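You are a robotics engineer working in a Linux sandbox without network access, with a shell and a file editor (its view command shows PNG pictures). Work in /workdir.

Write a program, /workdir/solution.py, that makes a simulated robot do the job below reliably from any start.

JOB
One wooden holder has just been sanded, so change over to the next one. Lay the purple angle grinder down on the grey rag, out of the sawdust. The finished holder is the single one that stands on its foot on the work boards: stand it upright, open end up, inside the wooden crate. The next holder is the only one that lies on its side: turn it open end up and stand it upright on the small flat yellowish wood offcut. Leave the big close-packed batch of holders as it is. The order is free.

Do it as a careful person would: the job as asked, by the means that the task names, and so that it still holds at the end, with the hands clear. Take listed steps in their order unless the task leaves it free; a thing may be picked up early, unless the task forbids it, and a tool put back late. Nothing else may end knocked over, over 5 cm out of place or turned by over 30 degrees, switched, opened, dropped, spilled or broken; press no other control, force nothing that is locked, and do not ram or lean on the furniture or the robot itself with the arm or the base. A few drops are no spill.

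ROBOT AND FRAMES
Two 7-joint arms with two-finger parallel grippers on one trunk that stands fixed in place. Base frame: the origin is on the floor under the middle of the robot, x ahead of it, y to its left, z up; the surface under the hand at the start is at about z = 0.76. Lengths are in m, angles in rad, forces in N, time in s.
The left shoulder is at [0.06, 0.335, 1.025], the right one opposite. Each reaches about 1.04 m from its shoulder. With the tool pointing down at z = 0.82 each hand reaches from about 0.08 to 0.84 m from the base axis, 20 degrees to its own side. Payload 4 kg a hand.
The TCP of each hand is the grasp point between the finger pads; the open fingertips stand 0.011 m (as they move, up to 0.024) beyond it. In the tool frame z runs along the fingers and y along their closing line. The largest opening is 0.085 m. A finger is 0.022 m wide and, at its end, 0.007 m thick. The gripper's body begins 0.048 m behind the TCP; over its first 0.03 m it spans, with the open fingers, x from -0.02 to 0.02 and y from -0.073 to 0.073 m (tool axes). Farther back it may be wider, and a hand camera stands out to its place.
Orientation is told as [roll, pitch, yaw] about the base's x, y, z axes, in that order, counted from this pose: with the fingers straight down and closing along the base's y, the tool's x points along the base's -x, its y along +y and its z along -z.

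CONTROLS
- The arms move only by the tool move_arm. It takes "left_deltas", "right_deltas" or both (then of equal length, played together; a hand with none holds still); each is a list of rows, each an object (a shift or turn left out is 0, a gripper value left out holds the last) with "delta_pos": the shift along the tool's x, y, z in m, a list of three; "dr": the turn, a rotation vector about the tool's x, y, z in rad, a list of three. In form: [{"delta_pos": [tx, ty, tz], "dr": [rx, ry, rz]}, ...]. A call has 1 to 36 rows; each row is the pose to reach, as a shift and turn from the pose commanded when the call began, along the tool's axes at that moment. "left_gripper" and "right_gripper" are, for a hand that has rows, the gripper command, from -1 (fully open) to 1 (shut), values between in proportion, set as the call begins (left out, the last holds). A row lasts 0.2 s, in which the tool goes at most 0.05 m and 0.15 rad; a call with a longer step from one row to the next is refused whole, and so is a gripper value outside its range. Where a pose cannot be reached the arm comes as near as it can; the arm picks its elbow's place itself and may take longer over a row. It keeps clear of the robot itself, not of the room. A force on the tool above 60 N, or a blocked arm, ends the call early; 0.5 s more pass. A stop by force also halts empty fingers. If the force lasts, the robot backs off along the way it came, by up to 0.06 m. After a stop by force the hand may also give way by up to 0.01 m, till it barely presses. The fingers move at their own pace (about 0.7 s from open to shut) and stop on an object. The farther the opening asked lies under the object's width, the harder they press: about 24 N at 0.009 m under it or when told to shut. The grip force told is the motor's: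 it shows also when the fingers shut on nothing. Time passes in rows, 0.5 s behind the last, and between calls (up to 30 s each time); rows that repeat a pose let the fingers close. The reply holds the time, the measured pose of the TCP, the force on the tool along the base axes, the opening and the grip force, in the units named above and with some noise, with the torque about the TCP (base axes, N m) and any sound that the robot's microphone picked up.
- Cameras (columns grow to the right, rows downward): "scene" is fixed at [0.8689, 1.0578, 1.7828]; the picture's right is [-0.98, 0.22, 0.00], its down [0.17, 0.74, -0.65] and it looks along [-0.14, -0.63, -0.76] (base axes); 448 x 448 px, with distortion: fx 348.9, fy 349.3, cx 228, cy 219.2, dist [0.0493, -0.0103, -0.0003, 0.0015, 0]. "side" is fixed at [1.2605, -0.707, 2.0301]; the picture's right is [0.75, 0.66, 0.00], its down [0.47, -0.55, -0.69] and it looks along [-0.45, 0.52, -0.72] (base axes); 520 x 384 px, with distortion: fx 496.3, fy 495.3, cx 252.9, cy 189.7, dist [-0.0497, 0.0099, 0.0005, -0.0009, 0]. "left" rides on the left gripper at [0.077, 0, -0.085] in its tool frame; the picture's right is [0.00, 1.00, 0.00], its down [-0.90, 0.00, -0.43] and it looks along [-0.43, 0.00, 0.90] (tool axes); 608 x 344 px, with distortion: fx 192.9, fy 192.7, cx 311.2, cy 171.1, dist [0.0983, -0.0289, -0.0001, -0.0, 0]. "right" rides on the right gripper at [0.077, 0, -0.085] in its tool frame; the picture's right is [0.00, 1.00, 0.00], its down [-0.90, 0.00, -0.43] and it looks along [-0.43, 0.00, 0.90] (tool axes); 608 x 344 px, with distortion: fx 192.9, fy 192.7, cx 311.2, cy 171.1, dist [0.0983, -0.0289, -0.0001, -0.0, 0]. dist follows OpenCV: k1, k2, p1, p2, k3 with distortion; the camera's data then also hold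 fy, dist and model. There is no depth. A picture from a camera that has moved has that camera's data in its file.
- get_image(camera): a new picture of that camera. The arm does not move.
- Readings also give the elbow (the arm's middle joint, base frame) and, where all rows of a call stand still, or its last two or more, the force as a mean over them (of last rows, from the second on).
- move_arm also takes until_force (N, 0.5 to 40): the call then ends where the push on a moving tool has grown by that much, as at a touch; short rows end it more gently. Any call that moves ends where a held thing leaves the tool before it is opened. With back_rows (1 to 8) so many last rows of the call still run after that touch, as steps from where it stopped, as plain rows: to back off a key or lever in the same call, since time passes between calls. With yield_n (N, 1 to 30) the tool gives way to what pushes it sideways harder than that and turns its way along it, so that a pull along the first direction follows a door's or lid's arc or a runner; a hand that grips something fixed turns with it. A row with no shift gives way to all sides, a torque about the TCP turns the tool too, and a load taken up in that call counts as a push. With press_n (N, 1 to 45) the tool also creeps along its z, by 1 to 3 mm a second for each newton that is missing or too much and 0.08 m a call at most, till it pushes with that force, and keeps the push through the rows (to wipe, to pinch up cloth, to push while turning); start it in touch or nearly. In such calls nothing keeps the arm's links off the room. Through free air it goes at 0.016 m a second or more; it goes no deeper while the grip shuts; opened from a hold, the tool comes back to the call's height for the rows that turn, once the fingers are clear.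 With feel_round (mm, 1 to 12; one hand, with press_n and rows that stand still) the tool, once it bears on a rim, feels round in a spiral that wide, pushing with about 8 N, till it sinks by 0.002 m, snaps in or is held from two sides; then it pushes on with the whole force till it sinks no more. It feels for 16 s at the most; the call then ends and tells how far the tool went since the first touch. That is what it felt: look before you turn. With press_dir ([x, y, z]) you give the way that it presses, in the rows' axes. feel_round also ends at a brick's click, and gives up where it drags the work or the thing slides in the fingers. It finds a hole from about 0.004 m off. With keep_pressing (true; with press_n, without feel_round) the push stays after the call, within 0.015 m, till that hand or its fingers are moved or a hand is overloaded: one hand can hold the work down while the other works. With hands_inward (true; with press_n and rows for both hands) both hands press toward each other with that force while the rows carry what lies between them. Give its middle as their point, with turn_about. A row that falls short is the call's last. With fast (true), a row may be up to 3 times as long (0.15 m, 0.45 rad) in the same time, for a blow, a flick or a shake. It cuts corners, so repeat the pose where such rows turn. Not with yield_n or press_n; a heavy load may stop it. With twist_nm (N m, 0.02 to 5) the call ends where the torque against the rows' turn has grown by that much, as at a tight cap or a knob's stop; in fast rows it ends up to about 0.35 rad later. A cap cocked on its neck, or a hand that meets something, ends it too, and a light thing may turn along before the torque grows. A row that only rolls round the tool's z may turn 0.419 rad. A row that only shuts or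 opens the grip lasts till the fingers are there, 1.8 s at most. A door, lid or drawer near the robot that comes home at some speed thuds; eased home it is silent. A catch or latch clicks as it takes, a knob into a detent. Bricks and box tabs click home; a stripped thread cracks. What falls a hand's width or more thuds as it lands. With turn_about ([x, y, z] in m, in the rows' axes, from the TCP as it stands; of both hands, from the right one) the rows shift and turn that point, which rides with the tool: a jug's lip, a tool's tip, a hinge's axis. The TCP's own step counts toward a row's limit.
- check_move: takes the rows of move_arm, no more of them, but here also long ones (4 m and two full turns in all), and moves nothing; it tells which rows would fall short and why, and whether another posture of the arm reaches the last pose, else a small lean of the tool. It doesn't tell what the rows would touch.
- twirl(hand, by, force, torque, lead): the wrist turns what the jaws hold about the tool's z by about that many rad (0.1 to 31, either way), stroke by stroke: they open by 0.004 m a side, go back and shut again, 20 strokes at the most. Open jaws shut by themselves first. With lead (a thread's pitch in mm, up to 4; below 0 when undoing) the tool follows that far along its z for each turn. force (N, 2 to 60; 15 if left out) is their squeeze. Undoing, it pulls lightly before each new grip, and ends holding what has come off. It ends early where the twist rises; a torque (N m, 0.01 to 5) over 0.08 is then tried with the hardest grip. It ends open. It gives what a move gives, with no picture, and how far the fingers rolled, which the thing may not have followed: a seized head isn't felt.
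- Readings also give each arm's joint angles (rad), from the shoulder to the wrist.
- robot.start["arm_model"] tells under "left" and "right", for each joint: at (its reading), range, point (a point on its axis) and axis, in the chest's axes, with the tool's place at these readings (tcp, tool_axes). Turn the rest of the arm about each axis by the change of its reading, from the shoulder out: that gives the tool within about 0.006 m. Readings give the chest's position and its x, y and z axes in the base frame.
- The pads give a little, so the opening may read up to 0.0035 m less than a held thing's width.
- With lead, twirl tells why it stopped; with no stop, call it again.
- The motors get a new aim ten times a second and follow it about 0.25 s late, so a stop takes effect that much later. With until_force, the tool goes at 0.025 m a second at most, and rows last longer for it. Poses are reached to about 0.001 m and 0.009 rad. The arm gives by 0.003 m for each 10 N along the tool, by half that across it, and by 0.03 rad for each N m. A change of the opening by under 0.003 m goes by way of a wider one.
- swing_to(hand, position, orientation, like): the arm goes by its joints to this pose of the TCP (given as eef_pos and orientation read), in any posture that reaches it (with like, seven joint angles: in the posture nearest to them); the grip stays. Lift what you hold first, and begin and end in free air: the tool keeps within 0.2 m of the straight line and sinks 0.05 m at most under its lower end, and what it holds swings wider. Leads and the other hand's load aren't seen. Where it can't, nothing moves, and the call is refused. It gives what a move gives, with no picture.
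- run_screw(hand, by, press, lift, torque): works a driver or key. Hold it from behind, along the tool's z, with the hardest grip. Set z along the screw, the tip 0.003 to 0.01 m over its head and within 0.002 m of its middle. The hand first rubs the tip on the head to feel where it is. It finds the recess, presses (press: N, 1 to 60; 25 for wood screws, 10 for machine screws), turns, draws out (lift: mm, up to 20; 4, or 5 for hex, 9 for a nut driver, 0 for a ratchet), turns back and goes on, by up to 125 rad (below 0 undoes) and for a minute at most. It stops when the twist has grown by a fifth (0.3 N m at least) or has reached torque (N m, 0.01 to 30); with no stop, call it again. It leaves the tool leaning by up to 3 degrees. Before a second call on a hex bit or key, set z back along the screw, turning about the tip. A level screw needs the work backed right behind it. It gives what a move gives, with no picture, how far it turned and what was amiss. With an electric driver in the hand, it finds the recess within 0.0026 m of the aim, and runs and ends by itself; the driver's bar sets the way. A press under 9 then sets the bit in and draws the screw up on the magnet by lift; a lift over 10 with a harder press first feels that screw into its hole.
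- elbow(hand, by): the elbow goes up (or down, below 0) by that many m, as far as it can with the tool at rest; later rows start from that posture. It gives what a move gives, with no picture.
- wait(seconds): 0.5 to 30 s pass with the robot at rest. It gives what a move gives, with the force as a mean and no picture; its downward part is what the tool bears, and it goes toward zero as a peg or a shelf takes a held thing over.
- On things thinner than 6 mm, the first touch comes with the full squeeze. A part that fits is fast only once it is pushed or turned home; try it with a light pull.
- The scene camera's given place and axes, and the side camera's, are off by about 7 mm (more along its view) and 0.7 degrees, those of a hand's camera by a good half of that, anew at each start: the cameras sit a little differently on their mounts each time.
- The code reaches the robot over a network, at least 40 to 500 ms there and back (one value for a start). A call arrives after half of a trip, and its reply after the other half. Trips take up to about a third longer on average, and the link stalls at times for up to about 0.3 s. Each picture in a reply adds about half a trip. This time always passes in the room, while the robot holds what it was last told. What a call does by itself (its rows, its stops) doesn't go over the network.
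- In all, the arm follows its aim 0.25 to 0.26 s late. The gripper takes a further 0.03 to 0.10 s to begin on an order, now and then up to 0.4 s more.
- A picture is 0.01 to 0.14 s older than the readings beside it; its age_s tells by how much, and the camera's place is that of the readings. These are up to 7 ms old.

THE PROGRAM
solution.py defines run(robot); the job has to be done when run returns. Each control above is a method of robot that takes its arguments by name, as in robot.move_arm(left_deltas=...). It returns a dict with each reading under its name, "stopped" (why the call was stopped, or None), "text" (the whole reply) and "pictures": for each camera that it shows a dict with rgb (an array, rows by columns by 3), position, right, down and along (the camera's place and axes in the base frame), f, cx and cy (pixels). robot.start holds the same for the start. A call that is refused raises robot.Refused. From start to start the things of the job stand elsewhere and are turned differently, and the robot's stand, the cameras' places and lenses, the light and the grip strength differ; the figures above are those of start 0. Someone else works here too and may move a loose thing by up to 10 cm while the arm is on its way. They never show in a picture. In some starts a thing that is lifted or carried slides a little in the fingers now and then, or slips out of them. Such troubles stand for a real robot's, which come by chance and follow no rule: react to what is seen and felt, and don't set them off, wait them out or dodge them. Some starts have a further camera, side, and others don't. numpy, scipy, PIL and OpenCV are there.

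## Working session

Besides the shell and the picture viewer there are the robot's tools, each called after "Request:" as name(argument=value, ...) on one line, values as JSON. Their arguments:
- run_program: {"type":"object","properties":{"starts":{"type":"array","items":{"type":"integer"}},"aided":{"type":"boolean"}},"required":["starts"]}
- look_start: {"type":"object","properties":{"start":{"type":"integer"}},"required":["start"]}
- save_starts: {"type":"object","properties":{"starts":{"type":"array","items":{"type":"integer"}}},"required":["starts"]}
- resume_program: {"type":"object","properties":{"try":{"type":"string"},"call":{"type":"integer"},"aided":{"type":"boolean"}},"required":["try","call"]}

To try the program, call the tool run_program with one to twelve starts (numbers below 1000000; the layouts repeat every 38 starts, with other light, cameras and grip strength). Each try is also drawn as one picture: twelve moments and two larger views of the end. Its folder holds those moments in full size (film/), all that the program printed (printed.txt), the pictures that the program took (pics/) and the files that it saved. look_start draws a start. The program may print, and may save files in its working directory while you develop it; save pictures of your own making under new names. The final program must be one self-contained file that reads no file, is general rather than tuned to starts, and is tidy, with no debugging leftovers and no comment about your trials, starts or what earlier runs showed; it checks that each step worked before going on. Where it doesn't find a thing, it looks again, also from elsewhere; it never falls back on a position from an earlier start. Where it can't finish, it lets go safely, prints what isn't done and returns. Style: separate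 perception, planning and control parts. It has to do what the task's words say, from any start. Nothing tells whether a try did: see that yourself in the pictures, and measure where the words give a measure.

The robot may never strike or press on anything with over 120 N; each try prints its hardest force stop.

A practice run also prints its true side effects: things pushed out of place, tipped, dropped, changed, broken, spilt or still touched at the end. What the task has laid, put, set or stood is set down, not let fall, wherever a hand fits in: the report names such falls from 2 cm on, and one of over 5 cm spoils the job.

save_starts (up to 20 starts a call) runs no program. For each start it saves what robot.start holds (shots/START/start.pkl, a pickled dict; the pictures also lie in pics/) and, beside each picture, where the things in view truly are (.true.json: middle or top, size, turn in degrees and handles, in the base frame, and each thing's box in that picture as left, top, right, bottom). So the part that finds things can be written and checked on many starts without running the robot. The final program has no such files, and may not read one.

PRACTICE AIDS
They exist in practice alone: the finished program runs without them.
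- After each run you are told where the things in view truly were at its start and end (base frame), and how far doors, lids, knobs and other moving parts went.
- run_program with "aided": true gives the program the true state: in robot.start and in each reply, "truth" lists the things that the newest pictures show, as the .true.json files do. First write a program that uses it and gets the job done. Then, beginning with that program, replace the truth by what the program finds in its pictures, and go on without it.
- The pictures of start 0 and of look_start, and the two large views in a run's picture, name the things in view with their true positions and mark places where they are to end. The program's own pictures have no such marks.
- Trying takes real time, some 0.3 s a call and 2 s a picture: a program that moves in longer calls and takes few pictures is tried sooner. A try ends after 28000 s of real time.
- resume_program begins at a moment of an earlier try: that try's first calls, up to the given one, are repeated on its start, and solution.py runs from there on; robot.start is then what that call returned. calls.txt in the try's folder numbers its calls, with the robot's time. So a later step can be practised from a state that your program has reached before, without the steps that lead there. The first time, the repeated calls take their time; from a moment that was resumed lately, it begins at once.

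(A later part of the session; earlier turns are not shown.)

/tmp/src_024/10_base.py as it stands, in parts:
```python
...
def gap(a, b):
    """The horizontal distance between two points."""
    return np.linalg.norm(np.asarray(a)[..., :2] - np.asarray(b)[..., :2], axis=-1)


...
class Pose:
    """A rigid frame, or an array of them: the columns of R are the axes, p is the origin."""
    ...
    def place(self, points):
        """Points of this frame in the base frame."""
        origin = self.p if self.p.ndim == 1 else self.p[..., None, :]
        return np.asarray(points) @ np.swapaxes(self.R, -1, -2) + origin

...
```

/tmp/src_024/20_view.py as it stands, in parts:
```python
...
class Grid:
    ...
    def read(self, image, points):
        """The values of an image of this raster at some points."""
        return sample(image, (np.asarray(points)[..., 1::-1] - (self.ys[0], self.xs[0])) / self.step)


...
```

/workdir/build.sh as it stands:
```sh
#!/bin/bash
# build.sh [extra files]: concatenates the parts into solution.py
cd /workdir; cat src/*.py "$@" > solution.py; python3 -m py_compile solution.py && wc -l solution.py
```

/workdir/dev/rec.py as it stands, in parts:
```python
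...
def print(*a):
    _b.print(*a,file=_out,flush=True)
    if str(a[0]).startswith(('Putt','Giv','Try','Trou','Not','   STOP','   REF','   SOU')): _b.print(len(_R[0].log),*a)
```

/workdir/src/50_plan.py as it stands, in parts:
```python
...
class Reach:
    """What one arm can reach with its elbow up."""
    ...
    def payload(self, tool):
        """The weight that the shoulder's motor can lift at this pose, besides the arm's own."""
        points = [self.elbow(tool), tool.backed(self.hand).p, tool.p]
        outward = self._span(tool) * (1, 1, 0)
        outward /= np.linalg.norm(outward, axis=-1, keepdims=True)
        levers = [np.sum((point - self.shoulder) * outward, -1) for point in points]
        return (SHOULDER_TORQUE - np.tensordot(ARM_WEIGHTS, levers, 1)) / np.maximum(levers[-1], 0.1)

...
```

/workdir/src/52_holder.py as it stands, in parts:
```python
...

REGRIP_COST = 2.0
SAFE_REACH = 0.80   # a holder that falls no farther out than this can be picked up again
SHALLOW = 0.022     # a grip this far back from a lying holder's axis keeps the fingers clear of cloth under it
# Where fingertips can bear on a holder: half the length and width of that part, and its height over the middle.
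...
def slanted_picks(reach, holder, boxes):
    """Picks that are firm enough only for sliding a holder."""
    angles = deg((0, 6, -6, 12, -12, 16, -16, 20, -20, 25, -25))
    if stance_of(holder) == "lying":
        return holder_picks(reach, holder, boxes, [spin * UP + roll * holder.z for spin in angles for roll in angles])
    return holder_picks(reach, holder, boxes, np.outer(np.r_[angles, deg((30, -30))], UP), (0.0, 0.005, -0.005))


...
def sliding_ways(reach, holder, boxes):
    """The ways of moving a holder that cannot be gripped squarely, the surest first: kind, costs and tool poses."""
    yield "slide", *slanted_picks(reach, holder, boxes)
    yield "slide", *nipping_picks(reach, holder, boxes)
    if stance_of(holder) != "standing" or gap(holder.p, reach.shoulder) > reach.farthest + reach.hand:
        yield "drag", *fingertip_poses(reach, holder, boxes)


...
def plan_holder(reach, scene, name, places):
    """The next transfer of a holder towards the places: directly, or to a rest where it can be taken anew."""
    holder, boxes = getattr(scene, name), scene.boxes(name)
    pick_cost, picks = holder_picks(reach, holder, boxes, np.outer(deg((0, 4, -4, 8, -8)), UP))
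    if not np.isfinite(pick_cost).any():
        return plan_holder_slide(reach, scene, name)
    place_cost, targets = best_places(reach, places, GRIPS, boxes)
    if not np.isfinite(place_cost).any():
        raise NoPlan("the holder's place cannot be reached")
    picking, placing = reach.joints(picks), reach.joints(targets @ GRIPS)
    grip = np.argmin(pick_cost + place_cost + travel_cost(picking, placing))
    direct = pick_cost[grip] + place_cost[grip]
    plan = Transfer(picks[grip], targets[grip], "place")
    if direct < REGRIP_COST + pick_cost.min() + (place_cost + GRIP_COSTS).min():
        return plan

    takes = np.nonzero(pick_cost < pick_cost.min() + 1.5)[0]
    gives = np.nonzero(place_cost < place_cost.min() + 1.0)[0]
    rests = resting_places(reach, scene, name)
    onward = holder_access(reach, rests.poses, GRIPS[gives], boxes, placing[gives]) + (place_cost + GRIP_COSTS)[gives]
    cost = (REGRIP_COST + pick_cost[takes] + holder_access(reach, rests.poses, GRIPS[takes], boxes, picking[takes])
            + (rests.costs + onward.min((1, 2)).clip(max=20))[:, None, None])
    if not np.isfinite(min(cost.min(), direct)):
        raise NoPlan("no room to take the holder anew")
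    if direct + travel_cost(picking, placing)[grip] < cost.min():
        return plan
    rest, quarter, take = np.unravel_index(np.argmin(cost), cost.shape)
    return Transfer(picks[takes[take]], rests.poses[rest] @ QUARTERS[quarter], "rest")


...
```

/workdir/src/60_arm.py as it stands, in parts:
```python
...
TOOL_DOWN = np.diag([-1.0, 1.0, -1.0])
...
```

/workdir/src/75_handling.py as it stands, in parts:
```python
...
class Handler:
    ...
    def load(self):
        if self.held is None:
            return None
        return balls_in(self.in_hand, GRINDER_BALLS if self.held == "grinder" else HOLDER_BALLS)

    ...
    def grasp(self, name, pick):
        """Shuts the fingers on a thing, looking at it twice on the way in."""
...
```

```bash
cd /workdir && cat > /tmp/p.py <<'E'
import sys; sys.path.insert(0,'/workdir/dev')
from lib import *
rows=[]
for f in sorted(glob.glob('runs/02[0235]_*/log.pkl'))+sorted(glob.glob('runs/01[57]_*/log.pkl')):
    D=pickle.load(open(f,'rb')); log=D['log']; R=Reach(D['start'],'left')
    def tool(r): return Pose(r['left_eef_pos'],Rotation.from_euler('xyz',r['left_orientation']).as_matrix()@TOOL_DOWN)
    for i,(n,k,r) in enumerate(log[:-5]):
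        if n=='move_arm' and k.get('left_gripper')==1 and not isinstance(r,str) and r['left_width']>0.05:
            t=tool(r)
            if gap(t.p,R.shoulder)<0.93: continue
            j=i+1
            while log[j][0]!='move_arm': j+=1
            c=t.place(log[j][1]['left_deltas'][-1]['delta_pos']); e=tool(log[j][2])
            rows.append((float(R.payload(t)),f.split('/')[1],i,round(float(gap(t.p,R.shoulder)),3),round(c[2]-t.p[2],3),round(e.p[2]-t.p[2],3),log[j][2]['left_force'][2]))
    del D,log
for r in sorted(rows): print(round(r[0],2),*r[1:])
E
python3 /tmp/p.py
```

```text
2.1 025_start1 391 1.033 0.015 0.001 -0.7
2.12 025_start1 225 1.032 0.015 0.002 -0.3
2.16 025_start25 852 1.031 0.015 0.001 -0.7
2.16 025_start1 599 1.031 0.015 0.005 -0.6
2.18 025_start1 502 1.029 0.03 0.006 -0.9
2.18 025_start25 249 1.03 0.015 0.004 -1.7
2.3 025_start25 720 1.026 0.015 0.018 -0.7
2.33 025_start1 735 1.025 0.015 0.005 -0.6
2.34 025_start25 110 1.025 0.015 0.01 -0.3
2.49 025_start1 100 1.02 0.015 0.011 0.1
2.72 017_start25 48 0.997 0.03 0.035 2.5
2.75 025_start25 48 0.996 0.03 0.03 -1.4
3.04 025_start25 565 0.968 0.03 0.031 -1.1
3.17 023_start61 78 0.979 0.03 0.031 -0.4
3.26 023_start59 70 0.966 0.03 0.028 -1.0
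3.29 022_start55 81 0.959 0.03 0.03 -1.4
3.61 015_start21 67 0.95 0.03 0.029 -0.1
3.63 020_start38 54 0.958 0.03 0.028 0.1
3.66 017_start17 83 0.962 0.03 0.03 -1.2
3.7 022_start54 79 0.958 0.03 0.029 -1.1
3.76 023_start76 43 0.955 0.03 0.029 -0.1
3.77 015_start23 77 0.95 0.03 0.03 -0.5
3.8 015_start16 73 0.953 0.03 0.029 -0.5
3.95 017_start20 75 0.946 0.03 0.028 -0.4
4.02 022_start56 83 0.951 0.03 0.03 -1.6
4.04 022_start57 42 0.932 0.03 0.03 -0.3
4.36 015_start18 72 0.943 0.03 0.03 -1.6
```

```bash
cd /workdir && python3 - <<'E'
def sub(p,old,new):
    s=open(p).read(); assert s.count(old)==1,(p,old,s.count(old)); open(p,'w').write(s.replace(old,new))
p='src/52_holder.py'
sub(p,'''    if not np.isfinite(pick_cost).any():
        return plan_holder_slide''','''    pick_cost[reach.payload(picks) < HOLDER_LIFT] = np.inf
    if not np.isfinite(pick_cost).any():
        return plan_holder_slide''')
sub(p,'''REGRIP_COST = 2.0
''','''REGRIP_COST = 2.0
HOLDER_LIFT = 2.6   # N: with less to spare, the outstretched arm can only slide a holder
''')
sub(p,'''    """Picks that are firm enough only for sliding a holder."""''','''    """Picks that are firm enough for sliding a holder, if not for more."""''')
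sub(p,'''surest first: kind, costs and tool poses."""
''','''surest first: kind, costs and tool poses.

    Drawn by its rim, a standing holder goes over on its side; that is kept for one beyond the fingers' grasp."""
''')
E
sed -i 's/<1.035:/<float(os.environ.get("FAR",1.035)):/' dev/t_shove.py
(HARD=1 FAR=1.2 timeout 560 python3 dev/t_shove.py 5 4 0 16 17 18 21 > /tmp/a.txt 2>&1 &  HARD=1 FAR=1.2 timeout 560 python3 dev/t_shove.py 6 5 23 25 1 24 > /tmp/b.txt 2>&1; wait); cat /tmp/a.txt /tmp/b.txt
```

```text
0 [1.051 0.136] -28 d=1.01 gap 0.258 resth-28 l80^)s0 place h30 l40^)s0 9s
0 [1.08  0.241] -36 d=1.02 gap 0.162 slideh-16 l80^)s20 placeh-36 l45^)s0 10s
0 [1.087 0.24 ] -55 d=1.03 gap 0.172 slide7 h5 l80^)s30 place h35 l50^)s0 10s
0 [0.961 0.138] -44 d=0.92 gap 0.255 placeh-44 l50^)s0 4s
16 [1.086 0.172] 41 d=1.04 gap 0.200 pull0.14@177 slideh-19 l80^)s30 placeh-49 l50^)s0 22s
16 [0.992 0.136] 39 d=0.95 gap 0.241 pull0.14@177 resth-43 l60^)s8 place8 h0 l40^)s0 24s
16 [1.064 0.147] 39 d=1.02 gap 0.227 pull0.14@177 slideh-26 l80^)s25 placeh-51 l50^)s0 22s
16 [1.054 0.237] 29 d=1.00 gap 0.138 pull0.14@177 rest h21 l80^)s8 placeh-15 l35^)s0 24s
17 [1.033 0.046] -122 d=1.01 gap 0.262 pull0.12@165 slideh-26 l65^)s6 resth-32 l65^)s0 place8 h0 l35^)s0 45s
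17 [1.031 0.052] -107 d=1.01 gap 0.262 pull0.12@165 resth-17 l65^)s0 placeh-15 l35^)s0 20s
17 [1.041 0.07 ] -115 d=1.01 gap 0.239 pull0.12@165 resth-25 l70^)s0 place8 h0 l35^)s0 21s
17 [1.008 0.053] -97 d=0.99 gap 0.267 pull0.12@165 rest h-7 l60^)s0 placeh-45 l30^)s0 19s
18 [0.909 0.151] -106 d=0.87 gap 0.073 pull0.14@-171 placeh-16 l30^)s0 10s
18 [1.055 0.183] -79 d=1.01 gap 0.072 pull0.14@-171 rest h11 l80^)s0 place h45 l25^)s0 15s
18 [0.933 0.189] -73 d=0.89 gap 0.044 pull0.14@-171 place h17 l40^)s0 9s
18 [0.945 0.17 ] -73 d=0.90 gap 0.065 pull0.14@-171 place h17 l50^)s0 9s
21 [1.036 0.094] -107 d=1.01 gap 0.256 resth-17 l80^)s0 placeh-15 l45^)s0 6s
21 [1.104 0.235] -101 d=1.05 gap 0.111 slideh-11 l80^)s0 placeh-11 l50^)s0 7s
21 [1.012 0.25 ] -119 d=0.96 gap 0.099 placeh-21 l50^)s8 3s
21 [1.004 0.109] -88 d=0.97 gap 0.245 place h-2 l55^)s4 3s
20 20
23 [0.964 0.071] -121 d=0.94 gap 0.298 pull0.08@167 placeh-31 l50^)s0 11s
23 [1.051 0.056] -157 d=1.03 gap 1.000 pull0.08@167 slide h-2 l80^)s25 place h23 l50^)s0 24s
23 [1.066 0.096] -135 d=1.03 gap 0.258 pull0.08@167 slideh-20 l80^)s25 placeh-45 l45^)s0 24s
23 [1.09  0.202] -149 d=1.04 gap 0.160 pull0.08@167 slide7 h1 l80^)s30 place h31 l50^)s0 24s
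23 [1.035 0.07 ] -129 d=1.01 gap 1.000 pull0.08@167 resth-31 l70^)s8 place8 h0 l35^)s0 15s
25 [1.097 0.157] 47 d=1.05 gap 0.174 slideh-18 l82^)s25 placeh-43 l50^)s0 11s
25 [1.11  0.159] 60 d=1.06 gap 0.173 slideh-14 l82^)s16 placeh-30 l50^)s0 11s
25 [1.108 0.153] 43 d=1.06 gap 0.177 dragh-10 l72^)s37 placeh-47 l50^)s0 10s
25 [1.104 0.116] 91 d=1.07 gap 0.226 slide h-8 l82^)s9 place8 h1 l50^)s0 11s
25 [1.064 0.251] 84 d=1.01 gap 0.088 rest h-6 l65^)s0 place8 h0 l35^)s0 10s
1 [1.052 0.191] 33 d=1.00 gap 0.114 slide h13 l80^)s20 place h29 l50^)s4 9s
1 [1.069 0.174] 2 d=1.02 gap 0.136 rest7 h2 l80^)s0 place h15 l50^)s0 7s
1 [0.934 0.122] 27 d=0.90 gap 0.198 place h23 l50^)s4 3s
1 [0.993 0.125] 41 d=0.95 gap 0.187 resth-41 l60^)s8 place h15 l50^)s0 8s
1 [1.031 0.103] -3 d=1.00 gap 0.213 rest h-3 l60^)s0 place h15 l50^)s0 7s
24 [0.943 0.322] 68 d=0.88 gap 0.065 pull0.08@-163 slide h48 l70^)s20 placeh-22 l30^)s0 25s
24 [0.951 0.311] 55 d=0.89 gap 0.078 pull0.08@-163 rest h47 l70^)s8 placeh-30 l35^)s0 22s
24 [1.039 0.187] 17 d=0.99 gap 0.232 pull0.08@-163 rest h13 l70^)s4 placeh-45 l35^)s0 12s
24 [1.035 0.228] 20 d=0.98 gap 0.191 pull0.08@-163 rest h20 l70^)s0 placeh-45 l35^)s0 12s
24 [1.037 0.184] 32 d=0.99 gap 0.230 pull0.08@-163 slide h16 l80^)s16 place h32 l50^)s0 22s
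20 20
```

```bash
cd /workdir && ./build.sh dev/rec.py
```

```text
2635 solution.py
```

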